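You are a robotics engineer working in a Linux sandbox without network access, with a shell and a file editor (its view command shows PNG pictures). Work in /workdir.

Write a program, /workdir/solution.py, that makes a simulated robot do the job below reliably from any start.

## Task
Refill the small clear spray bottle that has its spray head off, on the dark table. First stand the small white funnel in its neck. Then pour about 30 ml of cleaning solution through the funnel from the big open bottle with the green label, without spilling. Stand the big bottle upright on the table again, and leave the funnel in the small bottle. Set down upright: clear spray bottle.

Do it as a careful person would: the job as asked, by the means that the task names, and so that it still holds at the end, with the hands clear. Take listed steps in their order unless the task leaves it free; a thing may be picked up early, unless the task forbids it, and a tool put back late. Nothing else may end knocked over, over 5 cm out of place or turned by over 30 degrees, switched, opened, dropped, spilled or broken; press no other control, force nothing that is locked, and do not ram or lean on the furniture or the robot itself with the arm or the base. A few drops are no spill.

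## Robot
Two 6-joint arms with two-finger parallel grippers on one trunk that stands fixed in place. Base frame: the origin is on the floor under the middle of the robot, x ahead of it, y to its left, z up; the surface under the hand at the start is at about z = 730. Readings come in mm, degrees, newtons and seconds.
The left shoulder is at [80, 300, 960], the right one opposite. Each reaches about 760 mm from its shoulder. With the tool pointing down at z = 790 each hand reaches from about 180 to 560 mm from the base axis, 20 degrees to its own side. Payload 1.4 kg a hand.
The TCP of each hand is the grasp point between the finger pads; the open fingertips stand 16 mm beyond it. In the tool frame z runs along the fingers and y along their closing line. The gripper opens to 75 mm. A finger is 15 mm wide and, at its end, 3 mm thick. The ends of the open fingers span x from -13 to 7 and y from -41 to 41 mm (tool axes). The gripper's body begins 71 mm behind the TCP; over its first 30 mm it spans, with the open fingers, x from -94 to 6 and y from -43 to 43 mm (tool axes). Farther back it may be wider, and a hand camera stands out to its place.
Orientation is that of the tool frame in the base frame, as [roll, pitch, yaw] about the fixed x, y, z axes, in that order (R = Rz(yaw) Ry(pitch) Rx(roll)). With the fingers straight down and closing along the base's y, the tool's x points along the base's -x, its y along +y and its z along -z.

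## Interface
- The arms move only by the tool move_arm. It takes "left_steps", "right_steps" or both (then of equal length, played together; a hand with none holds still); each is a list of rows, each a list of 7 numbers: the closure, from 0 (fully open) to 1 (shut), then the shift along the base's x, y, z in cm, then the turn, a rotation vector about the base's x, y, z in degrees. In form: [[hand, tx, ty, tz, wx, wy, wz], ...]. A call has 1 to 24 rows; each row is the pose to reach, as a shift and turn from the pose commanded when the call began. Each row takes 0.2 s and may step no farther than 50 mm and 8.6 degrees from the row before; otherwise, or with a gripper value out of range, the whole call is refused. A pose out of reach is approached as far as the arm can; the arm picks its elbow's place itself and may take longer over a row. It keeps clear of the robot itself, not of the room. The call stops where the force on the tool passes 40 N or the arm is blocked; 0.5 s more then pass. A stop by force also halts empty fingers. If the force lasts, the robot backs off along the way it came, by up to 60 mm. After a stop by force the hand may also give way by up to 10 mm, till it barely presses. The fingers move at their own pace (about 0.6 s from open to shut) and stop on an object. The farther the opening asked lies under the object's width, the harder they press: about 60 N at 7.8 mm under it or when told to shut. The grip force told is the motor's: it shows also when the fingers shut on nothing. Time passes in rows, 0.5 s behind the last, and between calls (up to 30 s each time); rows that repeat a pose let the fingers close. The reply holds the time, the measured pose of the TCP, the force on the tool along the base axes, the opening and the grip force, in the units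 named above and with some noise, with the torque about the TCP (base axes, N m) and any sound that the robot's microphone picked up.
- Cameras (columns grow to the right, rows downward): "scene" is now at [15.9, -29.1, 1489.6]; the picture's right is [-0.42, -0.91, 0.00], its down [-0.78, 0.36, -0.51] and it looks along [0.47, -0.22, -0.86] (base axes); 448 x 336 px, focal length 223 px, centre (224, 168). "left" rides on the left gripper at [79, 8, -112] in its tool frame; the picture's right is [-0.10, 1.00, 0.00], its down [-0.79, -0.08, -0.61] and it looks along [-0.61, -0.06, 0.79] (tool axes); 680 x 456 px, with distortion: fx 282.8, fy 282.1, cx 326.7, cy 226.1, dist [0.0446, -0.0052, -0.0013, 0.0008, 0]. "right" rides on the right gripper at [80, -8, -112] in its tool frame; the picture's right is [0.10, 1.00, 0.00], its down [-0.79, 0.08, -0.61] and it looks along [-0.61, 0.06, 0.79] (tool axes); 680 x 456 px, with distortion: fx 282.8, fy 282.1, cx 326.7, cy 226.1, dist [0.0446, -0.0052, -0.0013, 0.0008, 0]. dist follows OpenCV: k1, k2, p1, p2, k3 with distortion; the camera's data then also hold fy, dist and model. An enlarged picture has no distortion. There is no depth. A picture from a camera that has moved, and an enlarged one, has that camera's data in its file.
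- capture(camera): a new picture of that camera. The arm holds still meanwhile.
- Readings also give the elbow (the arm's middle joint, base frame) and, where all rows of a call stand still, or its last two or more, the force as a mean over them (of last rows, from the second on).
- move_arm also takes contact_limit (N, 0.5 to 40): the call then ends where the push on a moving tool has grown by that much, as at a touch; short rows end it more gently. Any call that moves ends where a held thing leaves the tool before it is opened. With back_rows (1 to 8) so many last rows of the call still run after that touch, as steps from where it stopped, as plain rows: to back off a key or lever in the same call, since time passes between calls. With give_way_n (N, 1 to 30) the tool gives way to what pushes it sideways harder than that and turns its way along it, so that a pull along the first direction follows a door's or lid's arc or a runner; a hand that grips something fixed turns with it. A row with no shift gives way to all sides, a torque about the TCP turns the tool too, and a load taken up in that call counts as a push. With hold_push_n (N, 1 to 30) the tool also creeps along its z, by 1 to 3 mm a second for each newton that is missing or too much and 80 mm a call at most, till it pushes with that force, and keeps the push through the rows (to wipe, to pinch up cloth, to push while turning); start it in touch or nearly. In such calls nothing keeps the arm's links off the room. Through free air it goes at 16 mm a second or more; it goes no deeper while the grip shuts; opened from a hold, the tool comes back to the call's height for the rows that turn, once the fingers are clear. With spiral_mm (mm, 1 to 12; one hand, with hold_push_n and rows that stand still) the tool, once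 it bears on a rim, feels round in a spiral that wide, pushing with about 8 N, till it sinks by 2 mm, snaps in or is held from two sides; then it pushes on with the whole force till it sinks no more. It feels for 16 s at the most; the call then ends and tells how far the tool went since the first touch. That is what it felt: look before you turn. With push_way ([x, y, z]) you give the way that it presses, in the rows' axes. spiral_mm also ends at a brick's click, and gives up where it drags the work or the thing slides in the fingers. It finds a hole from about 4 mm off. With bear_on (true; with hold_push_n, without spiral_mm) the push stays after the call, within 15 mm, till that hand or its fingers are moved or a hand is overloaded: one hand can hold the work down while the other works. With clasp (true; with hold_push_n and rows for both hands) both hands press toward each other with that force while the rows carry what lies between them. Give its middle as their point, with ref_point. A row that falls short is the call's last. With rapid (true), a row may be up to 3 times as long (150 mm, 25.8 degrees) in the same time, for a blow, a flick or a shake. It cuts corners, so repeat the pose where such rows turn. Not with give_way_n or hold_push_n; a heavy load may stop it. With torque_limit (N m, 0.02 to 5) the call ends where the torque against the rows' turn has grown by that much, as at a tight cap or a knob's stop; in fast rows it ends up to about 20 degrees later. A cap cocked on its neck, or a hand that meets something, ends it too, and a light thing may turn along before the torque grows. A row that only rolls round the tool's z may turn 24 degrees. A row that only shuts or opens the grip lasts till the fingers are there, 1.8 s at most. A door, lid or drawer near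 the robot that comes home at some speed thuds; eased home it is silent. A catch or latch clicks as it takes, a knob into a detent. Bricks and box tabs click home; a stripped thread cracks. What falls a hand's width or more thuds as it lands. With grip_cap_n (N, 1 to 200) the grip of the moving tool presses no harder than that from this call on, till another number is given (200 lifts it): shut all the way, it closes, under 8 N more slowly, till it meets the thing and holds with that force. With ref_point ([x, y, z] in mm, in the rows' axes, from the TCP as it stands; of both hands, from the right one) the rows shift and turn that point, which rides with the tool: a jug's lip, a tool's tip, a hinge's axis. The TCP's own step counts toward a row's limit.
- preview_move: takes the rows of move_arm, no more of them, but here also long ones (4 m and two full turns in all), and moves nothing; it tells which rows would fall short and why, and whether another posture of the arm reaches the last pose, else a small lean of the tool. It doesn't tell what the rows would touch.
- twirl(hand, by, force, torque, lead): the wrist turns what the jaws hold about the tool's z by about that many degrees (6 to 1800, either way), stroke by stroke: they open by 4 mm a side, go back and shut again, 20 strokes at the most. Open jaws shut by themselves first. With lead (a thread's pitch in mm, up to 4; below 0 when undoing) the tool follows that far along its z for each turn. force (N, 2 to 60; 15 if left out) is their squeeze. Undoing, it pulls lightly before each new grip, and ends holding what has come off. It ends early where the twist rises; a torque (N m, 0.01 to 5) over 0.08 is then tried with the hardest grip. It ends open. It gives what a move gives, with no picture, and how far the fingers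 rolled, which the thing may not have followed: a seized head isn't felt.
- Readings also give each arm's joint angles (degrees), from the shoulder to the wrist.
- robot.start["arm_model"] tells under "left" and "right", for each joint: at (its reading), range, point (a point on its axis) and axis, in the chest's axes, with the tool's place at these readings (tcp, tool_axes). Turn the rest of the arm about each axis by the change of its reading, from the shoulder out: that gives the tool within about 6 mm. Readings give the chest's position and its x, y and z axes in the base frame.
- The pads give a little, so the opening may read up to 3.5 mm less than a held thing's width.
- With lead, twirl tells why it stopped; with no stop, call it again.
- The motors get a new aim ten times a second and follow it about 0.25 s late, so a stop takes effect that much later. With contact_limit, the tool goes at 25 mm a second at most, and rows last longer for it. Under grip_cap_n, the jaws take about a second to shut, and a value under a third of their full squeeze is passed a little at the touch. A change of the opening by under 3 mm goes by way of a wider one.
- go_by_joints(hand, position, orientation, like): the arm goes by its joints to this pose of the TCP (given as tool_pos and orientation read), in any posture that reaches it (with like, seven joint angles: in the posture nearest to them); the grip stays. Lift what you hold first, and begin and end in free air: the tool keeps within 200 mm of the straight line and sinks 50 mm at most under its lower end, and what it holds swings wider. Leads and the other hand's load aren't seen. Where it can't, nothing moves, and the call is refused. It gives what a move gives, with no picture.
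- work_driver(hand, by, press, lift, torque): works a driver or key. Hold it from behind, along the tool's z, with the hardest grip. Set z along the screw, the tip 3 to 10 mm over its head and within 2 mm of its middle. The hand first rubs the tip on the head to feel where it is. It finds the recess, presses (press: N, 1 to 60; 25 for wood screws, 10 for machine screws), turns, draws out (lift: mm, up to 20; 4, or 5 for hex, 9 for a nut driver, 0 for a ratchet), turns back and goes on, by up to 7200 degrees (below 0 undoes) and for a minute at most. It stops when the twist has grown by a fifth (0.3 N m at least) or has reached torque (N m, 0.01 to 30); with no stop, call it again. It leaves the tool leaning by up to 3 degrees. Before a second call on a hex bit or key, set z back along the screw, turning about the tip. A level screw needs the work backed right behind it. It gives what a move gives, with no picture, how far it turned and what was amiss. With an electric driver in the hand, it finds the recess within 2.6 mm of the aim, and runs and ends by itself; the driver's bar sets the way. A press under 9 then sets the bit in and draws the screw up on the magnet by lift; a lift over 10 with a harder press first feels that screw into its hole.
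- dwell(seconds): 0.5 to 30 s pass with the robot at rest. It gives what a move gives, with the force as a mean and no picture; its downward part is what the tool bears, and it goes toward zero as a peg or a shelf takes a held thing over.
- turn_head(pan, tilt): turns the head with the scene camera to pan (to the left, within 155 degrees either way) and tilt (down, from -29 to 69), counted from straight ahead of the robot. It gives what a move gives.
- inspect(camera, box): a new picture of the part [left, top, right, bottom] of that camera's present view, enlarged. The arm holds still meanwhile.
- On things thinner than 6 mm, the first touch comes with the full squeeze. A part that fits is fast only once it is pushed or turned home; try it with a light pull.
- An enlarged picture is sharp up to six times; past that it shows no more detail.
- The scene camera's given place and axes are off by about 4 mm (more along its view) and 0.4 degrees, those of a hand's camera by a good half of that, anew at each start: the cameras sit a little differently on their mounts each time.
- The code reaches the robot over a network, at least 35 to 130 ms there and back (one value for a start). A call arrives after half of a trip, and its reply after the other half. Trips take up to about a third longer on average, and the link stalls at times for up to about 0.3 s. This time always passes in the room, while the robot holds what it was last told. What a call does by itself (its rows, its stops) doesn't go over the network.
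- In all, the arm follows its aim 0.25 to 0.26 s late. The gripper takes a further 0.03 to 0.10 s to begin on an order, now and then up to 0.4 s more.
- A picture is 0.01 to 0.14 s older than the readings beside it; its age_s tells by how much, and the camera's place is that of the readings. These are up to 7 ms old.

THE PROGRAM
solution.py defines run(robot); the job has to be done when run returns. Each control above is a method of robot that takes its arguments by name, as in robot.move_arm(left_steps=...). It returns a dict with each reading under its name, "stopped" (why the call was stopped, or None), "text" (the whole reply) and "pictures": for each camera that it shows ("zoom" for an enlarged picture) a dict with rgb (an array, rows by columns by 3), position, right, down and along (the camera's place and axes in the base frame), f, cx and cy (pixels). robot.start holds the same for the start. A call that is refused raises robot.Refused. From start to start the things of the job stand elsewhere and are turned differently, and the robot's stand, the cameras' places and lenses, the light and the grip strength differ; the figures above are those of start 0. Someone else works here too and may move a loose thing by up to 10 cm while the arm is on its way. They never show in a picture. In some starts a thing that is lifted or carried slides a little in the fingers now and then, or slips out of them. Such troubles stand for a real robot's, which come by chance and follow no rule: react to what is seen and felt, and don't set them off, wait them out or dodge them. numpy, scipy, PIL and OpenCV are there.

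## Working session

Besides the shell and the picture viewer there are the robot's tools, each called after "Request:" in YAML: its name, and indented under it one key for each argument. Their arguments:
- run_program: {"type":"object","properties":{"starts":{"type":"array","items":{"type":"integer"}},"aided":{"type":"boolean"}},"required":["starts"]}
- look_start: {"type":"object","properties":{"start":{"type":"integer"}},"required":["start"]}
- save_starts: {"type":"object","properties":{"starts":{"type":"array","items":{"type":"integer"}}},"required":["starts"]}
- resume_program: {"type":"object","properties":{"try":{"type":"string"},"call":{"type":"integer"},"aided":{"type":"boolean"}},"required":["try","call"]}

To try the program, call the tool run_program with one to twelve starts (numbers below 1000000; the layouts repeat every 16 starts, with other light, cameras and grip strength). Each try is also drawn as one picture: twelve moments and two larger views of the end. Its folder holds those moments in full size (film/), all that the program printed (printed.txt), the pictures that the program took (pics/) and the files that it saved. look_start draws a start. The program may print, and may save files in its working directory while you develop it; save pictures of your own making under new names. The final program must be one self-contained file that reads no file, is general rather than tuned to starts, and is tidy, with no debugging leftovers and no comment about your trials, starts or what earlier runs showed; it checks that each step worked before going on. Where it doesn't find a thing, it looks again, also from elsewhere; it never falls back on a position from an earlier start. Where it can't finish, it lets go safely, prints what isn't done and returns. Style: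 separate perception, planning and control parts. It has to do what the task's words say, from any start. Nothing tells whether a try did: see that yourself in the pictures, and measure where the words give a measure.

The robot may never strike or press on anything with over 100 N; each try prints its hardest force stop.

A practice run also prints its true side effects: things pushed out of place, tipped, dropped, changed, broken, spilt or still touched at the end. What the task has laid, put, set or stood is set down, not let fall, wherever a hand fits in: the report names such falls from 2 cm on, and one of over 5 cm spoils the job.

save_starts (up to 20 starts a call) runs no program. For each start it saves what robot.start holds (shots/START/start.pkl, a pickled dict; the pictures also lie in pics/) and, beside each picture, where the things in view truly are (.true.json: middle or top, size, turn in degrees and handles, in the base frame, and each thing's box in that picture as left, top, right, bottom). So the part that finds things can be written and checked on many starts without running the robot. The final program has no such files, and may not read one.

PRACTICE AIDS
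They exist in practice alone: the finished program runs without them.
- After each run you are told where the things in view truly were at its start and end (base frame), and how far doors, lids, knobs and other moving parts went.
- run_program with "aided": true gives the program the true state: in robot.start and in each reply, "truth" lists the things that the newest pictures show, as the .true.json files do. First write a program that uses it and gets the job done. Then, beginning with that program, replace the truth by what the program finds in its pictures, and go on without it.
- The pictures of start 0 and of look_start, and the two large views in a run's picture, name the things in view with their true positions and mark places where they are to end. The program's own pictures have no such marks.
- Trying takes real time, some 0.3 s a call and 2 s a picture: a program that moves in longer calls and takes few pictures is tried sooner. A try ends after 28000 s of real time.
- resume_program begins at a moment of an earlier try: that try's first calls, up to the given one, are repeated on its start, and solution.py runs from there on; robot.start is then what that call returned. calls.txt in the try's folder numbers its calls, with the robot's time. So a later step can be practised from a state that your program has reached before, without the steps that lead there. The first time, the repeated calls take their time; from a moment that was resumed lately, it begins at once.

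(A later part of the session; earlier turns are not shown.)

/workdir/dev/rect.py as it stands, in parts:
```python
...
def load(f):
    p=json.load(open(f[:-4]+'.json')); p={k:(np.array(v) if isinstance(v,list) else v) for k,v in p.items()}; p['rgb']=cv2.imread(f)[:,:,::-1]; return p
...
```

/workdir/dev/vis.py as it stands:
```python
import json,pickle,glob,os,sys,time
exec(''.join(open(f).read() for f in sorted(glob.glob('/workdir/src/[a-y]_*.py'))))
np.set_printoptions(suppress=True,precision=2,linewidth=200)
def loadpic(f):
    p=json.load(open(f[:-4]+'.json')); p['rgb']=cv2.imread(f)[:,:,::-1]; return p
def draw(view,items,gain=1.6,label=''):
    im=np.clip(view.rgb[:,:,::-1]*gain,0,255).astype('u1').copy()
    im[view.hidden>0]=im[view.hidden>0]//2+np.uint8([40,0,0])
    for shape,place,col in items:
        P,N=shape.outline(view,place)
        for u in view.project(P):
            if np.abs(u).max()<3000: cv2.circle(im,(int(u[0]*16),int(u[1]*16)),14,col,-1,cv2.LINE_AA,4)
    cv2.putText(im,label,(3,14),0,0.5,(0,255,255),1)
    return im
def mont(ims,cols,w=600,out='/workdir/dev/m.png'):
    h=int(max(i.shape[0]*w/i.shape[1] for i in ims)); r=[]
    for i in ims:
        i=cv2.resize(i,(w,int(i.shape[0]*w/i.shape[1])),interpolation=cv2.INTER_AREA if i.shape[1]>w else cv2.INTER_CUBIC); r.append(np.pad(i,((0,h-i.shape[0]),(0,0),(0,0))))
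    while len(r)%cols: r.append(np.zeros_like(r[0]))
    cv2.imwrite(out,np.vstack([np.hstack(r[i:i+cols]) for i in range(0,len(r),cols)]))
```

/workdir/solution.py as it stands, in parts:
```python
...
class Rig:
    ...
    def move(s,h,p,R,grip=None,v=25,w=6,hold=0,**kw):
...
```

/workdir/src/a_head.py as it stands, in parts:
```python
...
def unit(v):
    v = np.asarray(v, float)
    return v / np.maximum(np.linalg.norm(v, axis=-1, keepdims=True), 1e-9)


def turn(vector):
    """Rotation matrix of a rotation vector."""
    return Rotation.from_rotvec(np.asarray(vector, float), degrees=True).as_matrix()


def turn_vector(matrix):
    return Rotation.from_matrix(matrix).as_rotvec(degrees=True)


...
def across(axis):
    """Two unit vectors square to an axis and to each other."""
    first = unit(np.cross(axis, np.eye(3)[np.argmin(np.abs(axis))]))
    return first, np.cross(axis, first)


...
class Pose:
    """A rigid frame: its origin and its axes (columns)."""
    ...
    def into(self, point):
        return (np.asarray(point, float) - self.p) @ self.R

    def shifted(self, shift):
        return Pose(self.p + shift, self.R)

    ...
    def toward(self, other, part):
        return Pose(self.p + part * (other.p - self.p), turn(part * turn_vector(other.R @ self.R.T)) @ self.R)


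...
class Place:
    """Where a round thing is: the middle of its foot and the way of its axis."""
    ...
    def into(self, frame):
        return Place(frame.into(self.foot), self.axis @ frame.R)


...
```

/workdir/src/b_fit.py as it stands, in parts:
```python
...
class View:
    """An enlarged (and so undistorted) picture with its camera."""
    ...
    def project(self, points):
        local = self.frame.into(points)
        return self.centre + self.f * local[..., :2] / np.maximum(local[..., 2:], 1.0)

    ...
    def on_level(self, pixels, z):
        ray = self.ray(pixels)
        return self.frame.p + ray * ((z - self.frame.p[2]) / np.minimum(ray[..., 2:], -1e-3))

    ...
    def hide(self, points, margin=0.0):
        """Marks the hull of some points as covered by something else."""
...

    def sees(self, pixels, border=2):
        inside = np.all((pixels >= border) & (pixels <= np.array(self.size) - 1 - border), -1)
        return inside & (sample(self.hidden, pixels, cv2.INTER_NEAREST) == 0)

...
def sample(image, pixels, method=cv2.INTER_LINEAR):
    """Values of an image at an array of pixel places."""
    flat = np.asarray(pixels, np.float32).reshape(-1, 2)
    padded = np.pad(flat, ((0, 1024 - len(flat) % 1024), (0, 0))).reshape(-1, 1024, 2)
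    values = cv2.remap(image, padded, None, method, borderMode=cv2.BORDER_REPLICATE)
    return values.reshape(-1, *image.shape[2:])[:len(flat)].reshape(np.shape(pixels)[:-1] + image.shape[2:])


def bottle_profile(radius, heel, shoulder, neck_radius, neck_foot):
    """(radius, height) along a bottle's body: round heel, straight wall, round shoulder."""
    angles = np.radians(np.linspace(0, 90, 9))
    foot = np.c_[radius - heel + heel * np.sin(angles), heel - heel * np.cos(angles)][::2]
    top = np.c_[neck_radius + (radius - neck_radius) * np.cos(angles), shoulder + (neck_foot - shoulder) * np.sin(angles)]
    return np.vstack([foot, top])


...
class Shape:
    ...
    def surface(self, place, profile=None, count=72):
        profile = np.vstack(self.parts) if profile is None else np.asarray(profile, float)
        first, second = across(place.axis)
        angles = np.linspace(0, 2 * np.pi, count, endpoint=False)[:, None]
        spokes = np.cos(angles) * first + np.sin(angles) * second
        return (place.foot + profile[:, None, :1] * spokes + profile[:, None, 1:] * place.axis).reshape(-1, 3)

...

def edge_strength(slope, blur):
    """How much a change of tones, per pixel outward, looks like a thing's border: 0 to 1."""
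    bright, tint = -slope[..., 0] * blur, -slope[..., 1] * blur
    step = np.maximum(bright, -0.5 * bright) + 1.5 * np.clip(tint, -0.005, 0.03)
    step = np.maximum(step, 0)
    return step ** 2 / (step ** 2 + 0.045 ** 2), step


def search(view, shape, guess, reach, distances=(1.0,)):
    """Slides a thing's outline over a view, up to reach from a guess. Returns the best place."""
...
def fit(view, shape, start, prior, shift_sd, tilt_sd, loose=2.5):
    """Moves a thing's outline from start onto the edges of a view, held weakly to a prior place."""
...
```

View /workdir/dev/m.png

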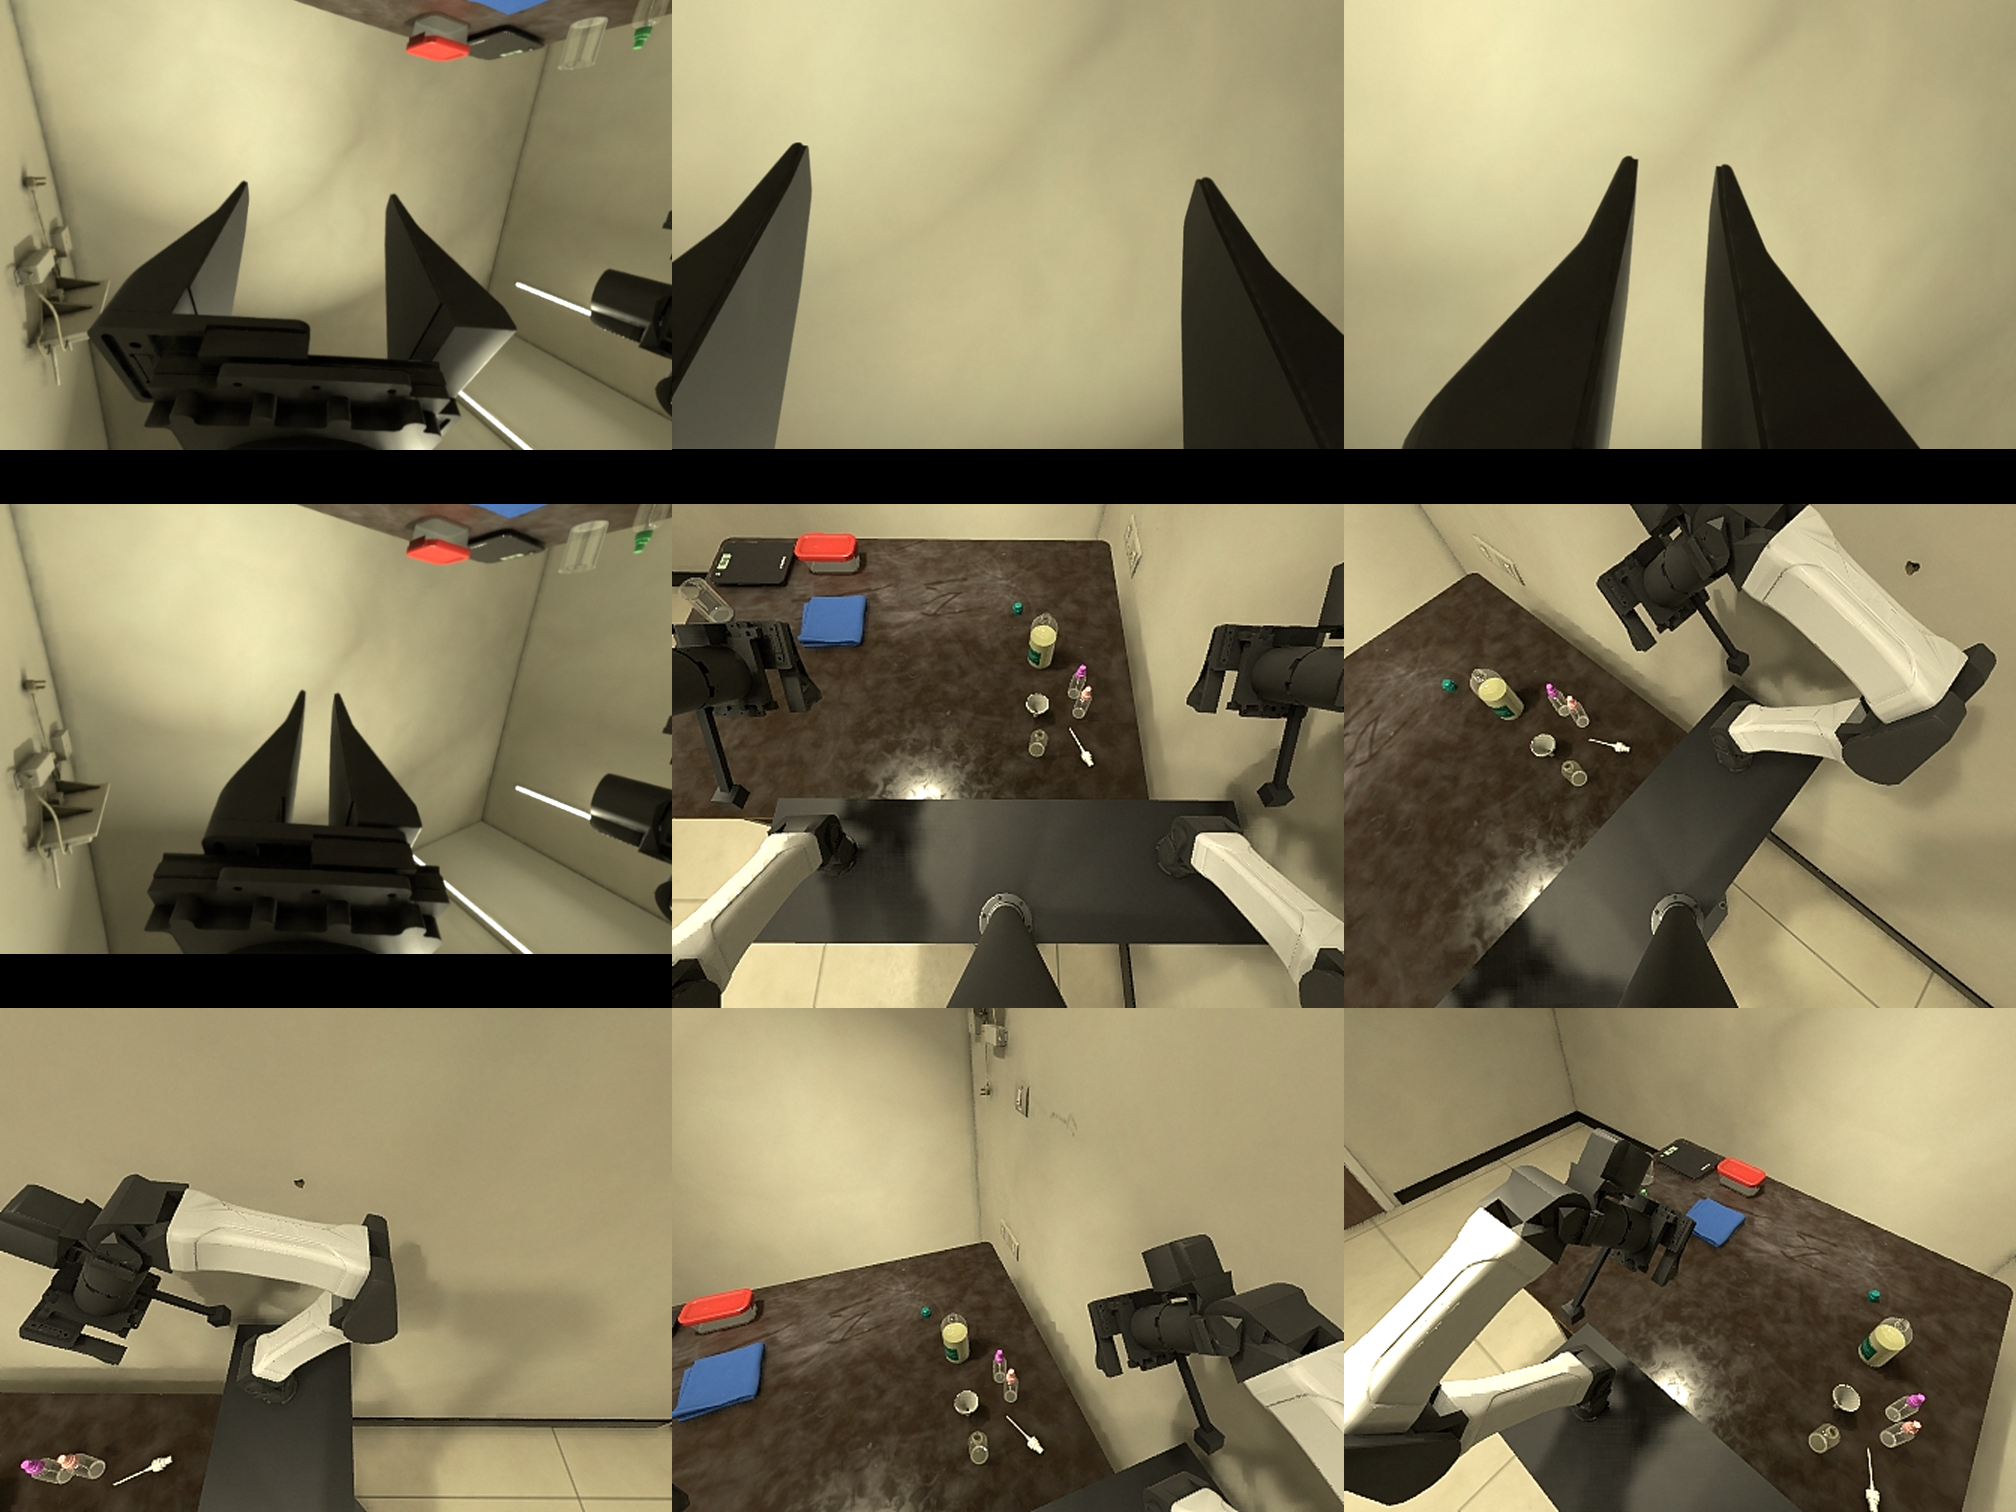

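```bash
cd /workdir; cat > dev/t3.py <<'E'
exec(open('/workdir/dev/vis.py').read())
L=pickle.load(open('runs/005_start0/log.pkl','rb'))
V=[View(r['pictures']['zoom']) for t,r in L if 'zoom' in r['pictures']]
S=V[10:]
print([v.frame.p for v in S])
print('floor line',S[2].on_level(np.array([[450,420],[650,423]])/1.5,0), S[0].on_level(np.array([[1122-672,950-504],[1125-672,1000-504]])/1.5,0))
print('table edge',S[0].on_level(np.array([[1108-672,545-504],[1148-672,790-504]])/1.5,730))
for z in (850,870,890): print('beam',z,S[0].on_level(np.array([[777-672,799-504],[1236-672,800-504],[1000-672,943-504],[1183-672,848-504],[1005-672,915-504]])/1.5,z).ravel())
# finger outlines by stereo over the openings
ops=[];last=None
for t,r in L:
    if t=='move': last=r
    if 'zoom' in r['pictures'] and len(ops)<10: ops.append(last)
def tool(r,h): return Pose(np.array(r[h+'_tool_pos']),Rotation.from_euler('xyz',r[h+'_orientation'],degrees=True).as_matrix())
def corners(v):
    g=v.rgb.mean(2); g=cv2.resize(g,None,fx=4,fy=4,interpolation=cv2.INTER_CUBIC); m=(g<80).astype('u1'); m[:200]=0
    cs=sorted(cv2.findContours(m,cv2.RETR_EXTERNAL,cv2.CHAIN_APPROX_NONE)[0],key=len)[-2:]
    return sorted([(c[:,0]+.5)/4-.5 for c in cs],key=lambda c:c[:,0].mean())
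for h,k in (('right',0),('left',5)):
    T=tool(ops[k],h); print(h,'cam in tool',T.into(V[k].frame.p))
    for i in (0,1,2):
        v=V[k+i]; T=tool(ops[k+i],h); o=ops[k+i][h+'_opening']/2; C=T.into(v.frame.p)
        for c,s in zip(corners(v),(-1,1)):
            tip=c[c[:,1]<c[:,1].min()+1.0].mean(0); d=v.ray(tip)@T.R
            print(h,o,s,'tip at z=16:',C+d*(16-C[2])/d[2])
    v=V[k]; T=tool(ops[k],h);C=T.into(v.frame.p)
    for c,s in zip(corners(v),(-1,1)):
        top=c[:,1].min()
        for dv in (10,20,35,50,80,120,180,240):
            row=c[np.abs(c[:,1]-top-dv)<0.2]; inner=row[np.argmin(row[:,0]*s)]; outer=row[np.argmax(row[:,0]*s)]
            d=v.ray(inner)@T.R; e=v.ray(outer)@T.R
            print(s,dv,'inner on face',C+d*(s*37.5-C[1])/d[1],'outer at x=5',C+e*(5-C[0])/e[0])
E
python3 dev/t3.py
cat > dev/t4.py <<'E'
exec(open('/workdir/dev/vis.py').read())
L=pickle.load(open('runs/004_start0/log.pkl','rb'))
def tool(r,h): return Pose(np.array(r[h+'_tool_pos']),Rotation.from_euler('xyz',r[h+'_orientation'],degrees=True).as_matrix())
ims=[];last=None;G=[]
for t,r in L:
    if t=='move': last=r
    if t=='zoomG': G.append((View(r['pictures']['zoom']),tool(last,'right')))
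for i,(a,y) in ((0,(0,-50)),(2,(1,0)),(3,(0,0)),(1,(1,-50))):
    v,T=G[i]; s=2.5; zs=np.arange(-300,40,1/s); xs=np.arange(-130,130,1/s)
    X=np.zeros((len(xs),len(zs),3)); X[...,2]=zs[None]; X[...,a]=xs[:,None]; X[...,1-a]=y if i!=3 else 0
    im=np.clip(sample(v.rgb,v.project(T.out(X)))[:,:,::-1]*2,0,255).astype('u1').copy()
    for z in range(-300,40,20):
        for x in range(-120,130,20): cv2.circle(im,(int((z+300)*s),int((x+130)*s)),2 if z%100 or x%100 else 4,(0,0,255),-1)
    ims.append(im)
mont(ims,2,850)
E
python3 dev/t4.py
```

```text
[array([  10.3,   -0.1, 1479. ]), array([  -9.8,  -43.3, 1479. ]), array([ -45.8,  -77.8, 1501. ]), array([  34.8,  -29.5, 1515.4]), array([  13.7,   49.9, 1501.1])]
floor line [[ -517.28  -429.21     0.  ]
 [-1333.33  -419.38     0.  ]] [[-224.32 -443.71    0.  ]
 [-385.9  -434.51    0.  ]]
table edge [[1017.25 -321.57  730.  ]
 [ 214.57 -325.35  730.  ]]
beam 850 [ 164.99  441.7   850.    161.85 -438.94  850.    -79.06   12.03  850.     72.87 -320.24  850.    -37.11    3.79  850.  ]
beam 870 [ 160.07  427.65  870.    157.03 -424.99  870.    -76.22   11.64  870.     70.88 -310.06  870.    -35.6     3.67  870.  ]
beam 890 [ 155.16  413.6   890.    152.21 -411.04  890.    -73.38   11.26  890.     68.89 -299.89  890.    -34.09    3.55  890.  ]
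right cam in tool [  79.98   -6.8  -112.69]
right 37.5 -1 tip at z=16: [  4.58 -40.75  16.  ]
right 37.5 1 tip at z=16: [ 4.7  38.67 16.  ]
right 22.6 -1 tip at z=16: [  4.7  -25.52  16.  ]
right 22.6 1 tip at z=16: [ 4.74 23.52 16.  ]
right 7.35 -1 tip at z=16: [  4.39 -10.59  16.  ]
right 7.35 1 tip at z=16: [ 4.38  8.2  16.  ]
-1 10 inner on face [  5.79 -37.5   10.77] outer at x=5 [  5.   -41.98  11.37]
-1 20 inner on face [  3.67 -37.5   10.78] outer at x=5 [  5.   -42.67   7.68]
-1 35 inner on face [  0.37 -37.5   10.88] outer at x=5 [  5.   -43.59   2.43]
-1 50 inner on face [ -2.66 -37.5   10.41] outer at x=5 [  5.   -44.46  -2.51]
-1 80 inner on face [ -6.96 -37.5    6.65] outer at x=5 [  5.   -46.19 -11.58]
-1 120 inner on face [-12.2  -37.5    1.09] outer at x=5 [  5.   -50.62 -22.52]
-1 180 inner on face [-18.76 -37.5   -8.32] outer at x=5 [  5.   -46.41 -35.2 ]
-1 240 inner on face [-24.57 -37.5  -17.71] outer at x=5 [  5.   -42.71 -45.86]
1 10 inner on face [ 1.1  37.5  17.97] outer at x=5 [ 5.   40.01 12.24]
1 20 inner on face [-1.23 37.5  17.9 ] outer at x=5 [ 5.   40.57  8.85]
1 35 inner on face [-4.97 37.5  18.02] outer at x=5 [ 5.   41.45  4.  ]
1 50 inner on face [-8.28 37.5  17.38] outer at x=5 [ 5.   42.23 -0.61]
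1 80 inner on face [-12.59  37.5   12.82] outer at x=5 [ 5.   43.77 -9.15]
1 120 inner on face [-17.98  37.5    6.5 ] outer at x=5 [  5.    47.39 -19.12]
1 180 inner on face [-25.3   37.5   -3.27] outer at x=5 [  5.    49.5  -32.31]
1 240 inner on face [-31.93  37.5  -12.97] outer at x=5 [  5.    45.39 -43.96]
left cam in tool [  80.59    8.97 -111.98]
left 37.55 -1 tip at z=16: [ 18.26 -31.18  16.  ]
left 37.55 1 tip at z=16: [27.64  6.84 16.  ]
left 22.45 -1 tip at z=16: [ 18.23 -31.47  16.  ]
left 22.45 1 tip at z=16: [27.71  6.51 16.  ]
left 7.6 -1 tip at z=16: [ 18.22 -31.55  16.  ]
left 7.6 1 tip at z=16: [27.72  6.4  16.  ]
-1 10 inner on face [ 12.   -37.5   25.17] outer at x=5 [  5.   -48.37  40.28]
-1 20 inner on face [ 18.8  -37.5    8.72] outer at x=5 [  5.   -48.74  35.82]
-1 35 inner on face [ 16.09 -37.5    8.17] outer at x=5 [  5.   -46.49  29.  ]
-1 50 inner on face [ 13.54 -37.5    7.27] outer at x=5 [  5.   -44.38  22.61]
-1 80 inner on face [  0.75 -37.5   17.05] outer at x=5 [  5.   -41.66  11.17]
-1 120 inner on face [ -7.71 -37.5   15.13] outer at x=5 [  5.   -43.9   -1.43]
-1 180 inner on face [-15.93 -37.5    5.96] outer at x=5 [  5.   -48.6  -17.24]
-1 240 inner on face [-23.12 -37.5   -3.76] outer at x=5 [  5.   -49.49 -30.74]
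1 10 inner on face [  604.44    37.5  -1338.1 ] outer at x=5 [ 5.    7.14 64.42]
1 20 inner on face [  587.63    37.5  -1260.16] outer at x=5 [ 5.    7.53 58.57]
1 35 inner on face [  602.27    37.5  -1236.78] outer at x=5 [ 5.    7.89 50.36]
1 50 inner on face [ 181.78   37.5  -324.54] outer at x=5 [ 5.    8.11 42.74]
1 80 inner on face [ 194.03   37.5  -328.57] outer at x=5 [ 5.    8.01 29.08]
1 120 inner on face [ 176.65   37.5  -275.64] outer at x=5 [ 5.   42.77  7.79]
1 180 inner on face [ 155.88   37.5  -221.19] outer at x=5 [  5.    46.65 -11.3 ]
1 240 inner on face [ 170.55   37.5  -222.46] outer at x=5 [  5.   49.9 -26.6]
```

View /workdir/dev/m.png

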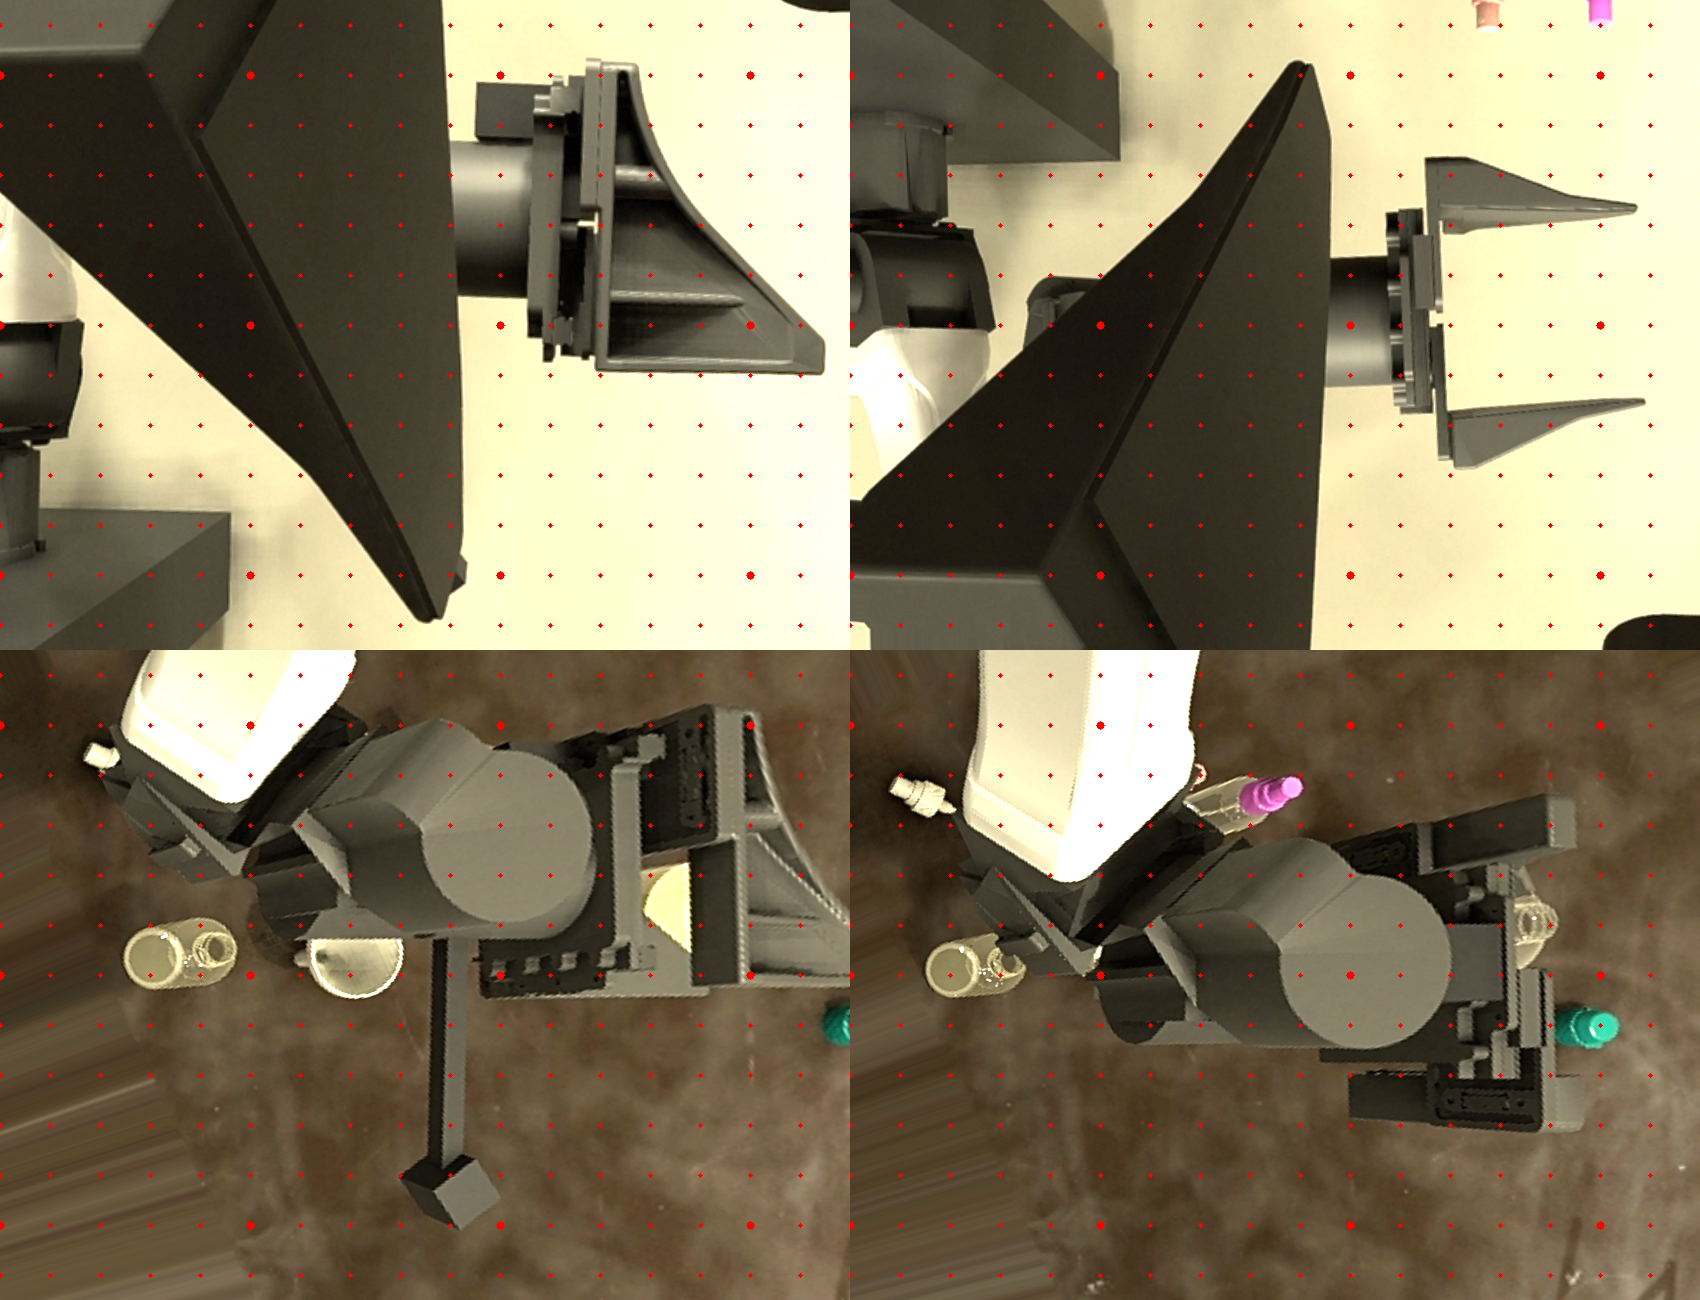

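```bash
cd /workdir
cat > src/d_kin.py <<'E'


# ======================================================================================
# Planning
# ======================================================================================

JOINTS = [0, 1, 3, 4, 5, 6]
FULL_OPENING = 75.0
BEAM = (np.array([-75.0, -415.0, 820.0]), np.array([157.0, 415.0, 892.0]))
MAST = np.array([[-35.0, 0.0, z, 45.0] for z in range(900, 1500, 60)])

# A finger from its tip to its root: z, lowest x and thickness in the tool frame.
FINGER = np.array([[16, -7, 3], [4, -14, 5], [-10, -28, 8], [-24, -44, 13], [-40, -66, 19], [-54, -97, 24], [-70, -97, 24]], float)
FINGER_EDGE = 6.0


def hand_balls(opening):
    """Balls (x, y, z, radius) that cover the hand in the tool frame, the fingers first."""
    balls = []
    for z, low, thickness in (FINGER[1:] + FINGER[:-1]) / 2:
        radius = max(thickness / 2, 4) + 1.5
        for x in np.linspace(low + radius, FINGER_EDGE - radius, int((FINGER_EDGE - low) / radius / 1.8) + 1):
            balls += [(x, side * (opening + thickness) / 2, z, radius) for side in (-1, 1)]
    balls += [(x, y, -82, 16) for x in (-83, -58, -33, -8) for y in (-30, 0, 30)]
    balls += [(-44, 0, -112, 31), (-44, 0, -140, 31), (-44, 0, -165, 36), (86, 0, -120, 26)]
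    balls += [(x, 0, -120, 12) for x in (0, 20, 40, 60)]
    return np.array(balls, float)


def thing_balls(shape, place):
    """Balls that cover a round thing."""
    balls = []
    for part in shape.parts:
        low, high = part[0, 1], part[-1, 1]
        for height in np.linspace(low + 4, high - 4, int((high - low) / 18) + 2):
            radius = np.interp(height, part[:, 1], part[:, 0])
            ring = shape.surface(place, [(radius - 5, height)], 8) if radius > 11 else [place.at(height)]
            balls += [(*point, 6 if radius > 11 else radius) for point in ring]
    return np.array(balls)


class Arm:
    """Kinematics of one arm; every method takes many postures at once."""

    def __init__(self, start, side):
        model = start["arm_model"][side]
        chest = Pose(np.array(start["chest position"], float), np.array(start["chest axes"], float).T)
        self.zero = np.array(model["at"], float)[JOINTS]
        self.limits = np.array(model["range"], float)[JOINTS]
        self.pivots = chest.out(model["point"])[JOINTS]
        self.axes = unit(np.array(model["axis"], float)[JOINTS] @ chest.R.T)
        self.tool = Pose(chest.out(model["tcp"]), Rotation.from_matrix(chest.R @ np.array(model["tool_axes"]).T).as_matrix())
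        self.base = self.pivots[0]

    def chain(self, joints):
        """The tool's origins and axes, and each joint's pivot and axis."""
        joints = np.atleast_2d(joints)
        R, shift = np.tile(np.eye(3), (len(joints), 1, 1)), np.zeros((len(joints), 3))
        pivots, axes = [], []
        for pivot, axis, angle in zip(self.pivots, self.axes, (joints - self.zero).T):
            pivots.append(R @ pivot + shift)
            axes.append(R @ axis)
            R = R @ turn(angle[:, None] * axis)
            shift = pivots[-1] - R @ pivot
        return R @ self.tool.p + shift, R @ self.tool.R, np.stack(pivots, 1), np.stack(axes, 1)

    def poses(self, joints):
        return [Pose(p, R) for p, R in zip(*self.chain(joints)[:2])]

    def solve(self, poses, seed=None):
        """Joint angles for poses, and whether each pose is reached."""
        want_p, want_R = np.array([pose.p for pose in poses]), np.array([pose.R for pose in poses])
        joints = np.tile([0.0, 20.0, 100.0, 20.0, 90.0, 0.0] if seed is None else seed, (len(poses), 1))
        if seed is None:
            way = want_p + want_R @ [-44, 0, -165] - self.base
            joints[:, 0] = np.degrees(np.arctan2(way[:, 1], way[:, 0])) * self.axes[0, 2]
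        miss = np.full(len(poses), np.inf)
        for _ in range(30):
            busy = miss > 0.01
            if not busy.any():
                break
            p, R, pivots, axes = self.chain(joints[busy])
            error = np.c_[want_p[busy] - p, 200 * np.radians(turn_vector(want_R[busy] @ R.transpose(0, 2, 1)))]
            miss[busy] = np.linalg.norm(error, axis=1)
            slopes = np.concatenate([np.cross(axes, p[:, None] - pivots), 200 * axes], 2)
            step = np.degrees(np.linalg.solve(slopes @ slopes.transpose(0, 2, 1) + 25 * np.eye(6), slopes @ error[..., None])[..., 0])
            step /= np.maximum(np.abs(step).max(1, keepdims=True) / 25, 1)
            joints[busy] = np.clip(joints[busy] + step, *self.limits.T)
        return joints, miss < 0.5

    def leeway(self, joints):
        """Degrees left to the nearest joint limit, stretched elbow or straight wrist."""
        limits = self.limits + [[0, 0], [0, 0], [22, 0], [0, 0], [15, -15], [0, 0]]
        return np.minimum(joints - limits[:, 0], limits[:, 1] - joints).min(-1)

    def balls(self, joints, tool_balls):
        """Centres and radii of balls that cover the hand, what it holds and the arm's links."""
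        p, R, pivots, axes = self.chain(joints)
        wrist = p + R @ [-44, 0, -165]
        outward = unit(np.cross(axes[:, 3], pivots[:, 3] - wrist))
        outward *= np.sign(np.sum(outward * (pivots[:, 4] - wrist), 1))[:, None]
        links = [wrist + 35 * outward, wrist + 65 * outward]
        links += [pivots[:, 3] + part * (pivots[:, 2] - pivots[:, 3]) for part in np.linspace(0, 1, 6)]
        links += [pivots[:, 2] + part * (pivots[:, 1] - pivots[:, 2]) for part in (0.2, 0.4, 0.6)]
        centres = np.concatenate([p[:, None] + tool_balls[:, :3] @ R.transpose(0, 2, 1), np.stack(links, 1)], 1)
        return centres, np.r_[tool_balls[:, 3], 38, 38, 40, 38, 38, 38, 42, 48, 42, 36, 36]


def post(shape, place):
    """An upright cylinder (x, y, radius, top) round a thing."""
    ends = np.array([place.foot, place.at(shape.height)])
    lean = np.linalg.norm(ends[1, :2] - ends[0, :2])
    return np.r_[ends.mean(0)[:2], shape.radius + lean / 2, ends[:, 2].max() + shape.radius * lean / shape.height]


@dataclass
class Obstacles:
    """What an arm keeps clear of: upright cylinders, walls (normal, offset) and balls."""
    posts: np.ndarray
    walls: np.ndarray
    balls: np.ndarray

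    def gap_to_things(self, centres, radii):
        if not len(self.posts):
            return np.full(centres.shape[:-1], 999.0)
        side = np.linalg.norm(centres[..., None, :2] - self.posts[:, :2], axis=-1) - self.posts[:, 2]
        over = centres[..., None, 2] - self.posts[:, 3]
        return (np.hypot(np.maximum(side, 0), np.maximum(over, 0)) + np.minimum(np.maximum(side, over), 0)).min(-1) - radii

    def gap_to_room(self, centres, radii):
        """To the walls, the robot's beam and mast, and the other arm."""
        gap = np.linalg.norm(np.maximum(np.maximum(BEAM[0] - centres, centres - BEAM[1]), 0), axis=-1)
        for x, y, offset in self.walls:
            gap = np.minimum(gap, offset - centres[..., :2] @ [x, y])
        squares = np.sum(centres ** 2, -1)[..., None] - 2 * centres @ self.balls[:, :3].T + np.sum(self.balls[:, :3] ** 2, 1)
        return np.minimum(gap, (np.sqrt(np.maximum(squares, 0)) - self.balls[:, 3]).min(-1)) - radii

    def gap(self, arm, joints, tool_balls, held_balls=None):
        """The least clearance in each posture; only the held thing may meet the table."""
        every = tool_balls if held_balls is None else np.vstack([held_balls, tool_balls])
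        centres, radii = arm.balls(joints, every)
        table = (centres[..., 2] - TABLE_Z - radii)[:, len(every) - len(tool_balls):]
        return np.minimum(np.minimum(self.gap_to_things(centres, radii), self.gap_to_room(centres, radii)).min(1), table.min(1))


def straight(arm, poses, seed=None, step=15.0):
    """Joint angles along straight lines through poses, or None where the arm can't follow them."""
    dense = [poses[0]]
    for first, second in zip(poses, poses[1:]):
        length = max(np.linalg.norm(second.p - first.p), 3 * np.linalg.norm(turn_vector(second.R @ first.R.T)))
        dense += [first.toward(second, part) for part in np.linspace(0, 1, int(length / step) + 2)[1:]]
    joints, reached = arm.solve(dense, seed)
    return joints if reached.all() and np.abs(np.diff(joints, axis=0)).max() < 25 else None


def joint_line(first, second):
    return np.linspace(first, second, int(np.abs(second - first).max() / 2.5) + 2)
E
cat > src/f_ctl.py <<'E'


# ======================================================================================
# Control
# ======================================================================================

class Trouble(Exception):
    """A step didn't work out."""


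# How far each joint's command has to lead before friction lets the joint move.
DEAD_BAND = np.array([0.27, 0.62, 0.45, 0.47, 0.35, 0.28])


class Camera:
    """Takes enlarged pictures of a place; frame() tells where the camera is."""

    def __init__(self, rig, name):
        picture = rig.robot.start["pictures"][name]
        self.rig, self.name, self.lens = rig, name, View(picture)
        self.bend = picture.get("dist", [0.0])[0]

    def frame(self):
        return self.lens.frame

    def pixels(self, points):
        local = self.frame().into(points)
        flat = local[:, :2] / np.maximum(local[:, 2:], 1.0)
        return self.lens.centre + self.lens.f * flat * (1 + self.bend * np.minimum(np.sum(flat ** 2, 1, keepdims=True), 3))

    def zoom(self, points=None, margin=0.0):
        """A picture of some points and a margin round them, or of the whole view."""
        size = np.array(self.lens.size, float)
        middle, half = size / 2, size / 2
        if points is not None:
            pixels = self.pixels(points)
            low, high = np.clip(pixels.min(0), 0, size), np.clip(pixels.max(0), 0, size)
            margin *= self.lens.f / max(self.frame().into(points.mean(0))[2], 60)
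            half = size * np.clip(((high - low + 2 * margin) / size).max(), 1 / 6, 1) / 2
            middle = np.clip((low + high) / 2, half, size - half)
        box = [int(round(edge)) for edge in (*(middle - half), *(middle + half))]
        view = self.placed(View(self.rig.robot.inspect(camera=self.name, box=box)["pictures"]["zoom"]))
        self.rig.mask(view, self.name)
        return view

    def placed(self, view):
        self.lens.frame = view.frame
        return view


class HandCamera(Camera):
    def __init__(self, rig, hand):
        super().__init__(rig, hand.side)
        self.hand = hand
        self.mount = Pose(hand.pose.into(self.lens.frame.p), hand.pose.R.T @ self.lens.frame.R)

    def frame(self):
        return Pose(self.hand.pose.out(self.mount.p), self.hand.pose.R @ self.mount.R)

    def placed(self, view):
        view.frame = self.frame()
        return view

    def calibrate(self):
        """Corrects the camera's place on the hand by where it sees the fingertips."""
        tips = Fingertips(self.hand.pose, self.hand.opening)
        view = self.zoom(tips.points, 12)
        view.hidden[:] = 0
        start = Place(np.zeros(3), UP)
        sighting = fit(view, tips, search(view, tips, start, 7), start, 2.0, 0.001, loose=1.5)
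        self.rig.note("tips", view, tips, sighting)
        if sighting.match > 0.6:
            self.mount = self.mount.shifted(-sighting.place.foot @ self.hand.pose.R)
        return sighting.match > 0.6


class Hand:
    """One arm and its gripper. Commands lead each joint by its friction and its sag."""

    def __init__(self, rig, side):
        self.rig, self.side = rig, side
        self.arm = Arm(rig.robot.start, side)
        self.read(rig.robot.start)
        self.aim, self.aim_joints = self.pose, self.joints
        self.sag = np.zeros(6)
        self.closure = 0.0
        self.held = None
        self.camera = HandCamera(rig, self)

    def read(self, reply):
        self.pose = Pose(np.array(reply[f"{self.side}_tool_pos"], float),
                         Rotation.from_euler("xyz", reply[f"{self.side}_orientation"], degrees=True).as_matrix())
        rounded = np.array(reply[f"{self.side}_joint angles"], float)[JOINTS]
        self.joints = self.arm.solve([self.pose], rounded)[0][0]
        self.opening = float(reply[f"{self.side}_opening"])
        self.grip_force = float(reply[f"{self.side}_grip_force"])
        self.force = np.array(reply[f"{self.side}_wrist_force"], float)

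    def send(self, poses, closures=None, **options):
        """Plays one row for each pose. Returns why the call stopped, or None."""
        closures = [self.closure] * len(poses) if closures is None else closures
        rows = [[float(value) for value in (closure, *(pose.p - self.aim.p) / 10, *turn_vector(pose.R @ self.aim.R.T))]
                for pose, closure in zip(poses, closures)]
        reply = self.rig.take(self.rig.robot.move_arm(**{f"{self.side}_steps": rows}, **options))
        self.closure = closures[-1]
        stop = reply["stopped"] or ("out of reach" if "out of reach" in reply["text"] else None)
        if stop:
            self.aim, self.aim_joints, self.sag = self.pose, self.joints, np.zeros(6)
        else:
            self.aim = poses[-1]
        return stop

    def play(self, path, learn=True):
        """One call through a few postures, each joint led by its dead band in the way it goes."""
        lead = np.clip(self.aim_joints + self.sag - self.joints, -DEAD_BAND, DEAD_BAND)
        start, anchor, commands = self.joints, self.joints, []
        for joints in path:
            moving = np.abs(joints - anchor) > 0.06
            lead = np.where(moving, np.sign(joints - anchor) * DEAD_BAND, lead)
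            anchor = np.where(moving, joints, anchor)
            commands.append(np.clip(anchor + lead - self.sag, *(self.arm.limits + [0.3, -0.3]).T))
        stop = self.send(self.arm.poses(commands))
        if stop:
            raise Trouble(f"the {self.side} arm was stopped: {stop}")
        self.aim_joints = commands[-1]
        if learn:
            driven = np.abs(anchor - start) > 0.06
            self.sag += np.where(driven, np.clip(0.7 * (self.joints - anchor), -1.0, 1.0), 0)

    def follow(self, path, speed=150.0, learn=True):
        """Goes along a path of joint angles, easing in and out; speed is the hand's, in mm/s."""
        path = np.vstack([self.joints, path])
        p, R = self.arm.chain(path)[:2]
        steps = np.maximum(np.linalg.norm(np.diff(p, axis=0), axis=1),
                           6 * np.linalg.norm(turn_vector(R[1:] @ R[:-1].transpose(0, 2, 1)), axis=1))
        run = np.r_[0, np.cumsum(np.maximum(steps, 2.5 * np.abs(np.diff(path, axis=0)).max(1)) + 1e-6)]
        rows = run[-1] / (0.2 * min(speed, 170))
        calls = int(rows / 18) + 1
        count = min(int(np.ceil(1.2 * rows / calls)) + 1, 24)
        pace = np.minimum(np.minimum(np.arange(count) + 1, count - np.arange(count) - 0.5), 3.0)
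        for call in range(calls):
            marks = (call + np.cumsum(pace) / pace.sum()) * run[-1] / calls
            self.play(np.array([np.interp(marks, run, column) for column in path.T]).T, learn)

    def go(self, pose, speed=60.0, within=None, learn=True):
        """Goes straight to a pose; with within, corrects till the tool is that near to it."""
        for _ in range(4):
            path = straight(self.arm, [self.pose, pose], self.joints)
            if path is None:
                raise Trouble(f"the {self.side} arm can't reach {np.round(pose.p)}")
            self.follow(path[1:], speed, learn)
            if within is None or np.linalg.norm(self.pose.p - pose.p) < within:
                break

    def set_opening(self, opening, rows=2, force=None):
        closures = np.linspace(self.closure, np.clip(1 - opening / FULL_OPENING, 0, 1), rows + 1)[1:]
        options = {} if force is None else {"grip_cap_n": force}
        return self.send([self.aim] * rows, list(closures), **options)

    def tool_balls(self):
        return hand_balls(self.opening)

    def held_balls(self):
        return None if self.held is None else thing_balls(*self.held)


class Rig:
    """The robot: two hands and the head's camera."""

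    def __init__(self, robot):
        self.robot = robot
        self.hands = {side: Hand(self, side) for side in ("left", "right")}
        self.head = Camera(self, "scene")

    def take(self, reply):
        for hand in self.hands.values():
            hand.read(reply)
        return reply

    def note(self, *what):
        pass

    def other(self, hand):
        return self.hands["left" if hand.side == "right" else "right"]

    def turn_head(self, pan, tilt):
        self.take(self.robot.turn_head(pan=float(pan), tilt=float(tilt)))
        return self.head.zoom()

    def mask(self, view, camera):
        """Marks what the robot itself hides in a view."""
        view.hide(np.array([[x, y, z] for x, y, z in np.stack(np.meshgrid(*np.transpose(BEAM)), -1).reshape(-1, 3)]))
        for hand in self.hands.values():
            margin = 1.5 if camera == hand.side else 6.0
            for hull in finger_hulls(hand.opening):
                view.hide(hand.pose.out(hull), margin)
            if camera != hand.side:
                centres, radii = hand.arm.balls(hand.joints, hand.tool_balls())
                view.hide_balls(centres[0][radii > 11.9], radii[radii > 11.9] + margin)
E
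python3 - <<'E'
import re
s=open('/workdir/src/b_fit.py').read()
s=s.replace('''    def sees(self, pixels''','''    def hide_balls(self, centres, radii):
        for centre, radius in zip(centres, radii):
            way = centre - self.frame.p
            if self.frame.into(centre)[2] > radius + 15:
                self.hide(circle(centre, unit(way), radius, 16))

    def sees(self, pixels''')
s=s.replace('''def bottle_profile(''','''def circle(centre, axis, radius, count):
    first, second = across(axis)
    angles = np.linspace(0, 2 * np.pi, count, endpoint=False)[:, None]
    return centre + radius * (np.cos(angles) * first + np.sin(angles) * second)


def bottle_profile(''')
s=s.replace('''        first, second = across(place.axis)
        angles = np.linspace(0, 2 * np.pi, count, endpoint=False)[:, None]
        spokes = np.cos(angles) * first + np.sin(angles) * second
''','''        spokes = circle(0, place.axis, 1, count)
''')
open('/workdir/src/b_fit.py','w').write(s)
s=open('/workdir/src/d_kin.py').read()
s=s.replace('''def thing_balls(''','''def finger_hulls(opening):
    """Convex pieces of the fingers and of the gripper's front, in the tool frame."""
    hulls = [np.array([[x, y, z] for x in (-97, 6) for y in (-62, 62) for z in (-66, -92)], float)]
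    for side in (-1, 1):
        for pair in zip(FINGER, FINGER[1:]):
            hulls.append(np.array([[x, side * (opening / 2 + y), z]
                                   for z, low, thickness in pair for x in (low, FINGER_EDGE) for y in (0, thickness)]))
    return hulls


def thing_balls(''')
open('/workdir/src/d_kin.py','w').write(s)
s=open('/workdir/src/b_fit.py').read()
s=s.replace('''def edge_strength(''','''class Fingertips:
    """The outer edges of both fingers as the hand's own camera sees them, to be fitted like a shape."""

    EDGE = [(1.7, 16.0), (2.7, 14.6), (3.5, 11.8), (5.0, 3.2), (7.4, -10.0)]

    def __init__(self, tool, opening):
        edge = np.array(self.EDGE)
        marks = np.interp(np.arange(30), [0, 4, 8, 18, 29], np.arange(5))
        y, z = (np.interp(marks, np.arange(5), column) for column in edge.T)
        self.points = np.vstack([tool.out(np.c_[np.full(30, 5.0), side * (opening / 2 + y), z]) for side in (-1, 1)])
        self.height = 2 * self.points[:, 2].mean()
        self.middle = self.points.mean(0)

    def outline(self, view, place, count=None):
        points = self.points + place.foot
        edges = view.project(points).reshape(2, -1, 2)
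        normals = unit(np.gradient(edges, axis=1)[..., ::-1] * [1, -1])
        inward = np.sign(np.sum(normals[:, -1] * (edges[::-1, -1] - edges[:, -1]), 1))
        return points, (normals * inward[:, None, None]).reshape(-1, 2)


def edge_strength(''')
open('/workdir/src/b_fit.py','w').write(s)
E
```

```text
(no output)
```

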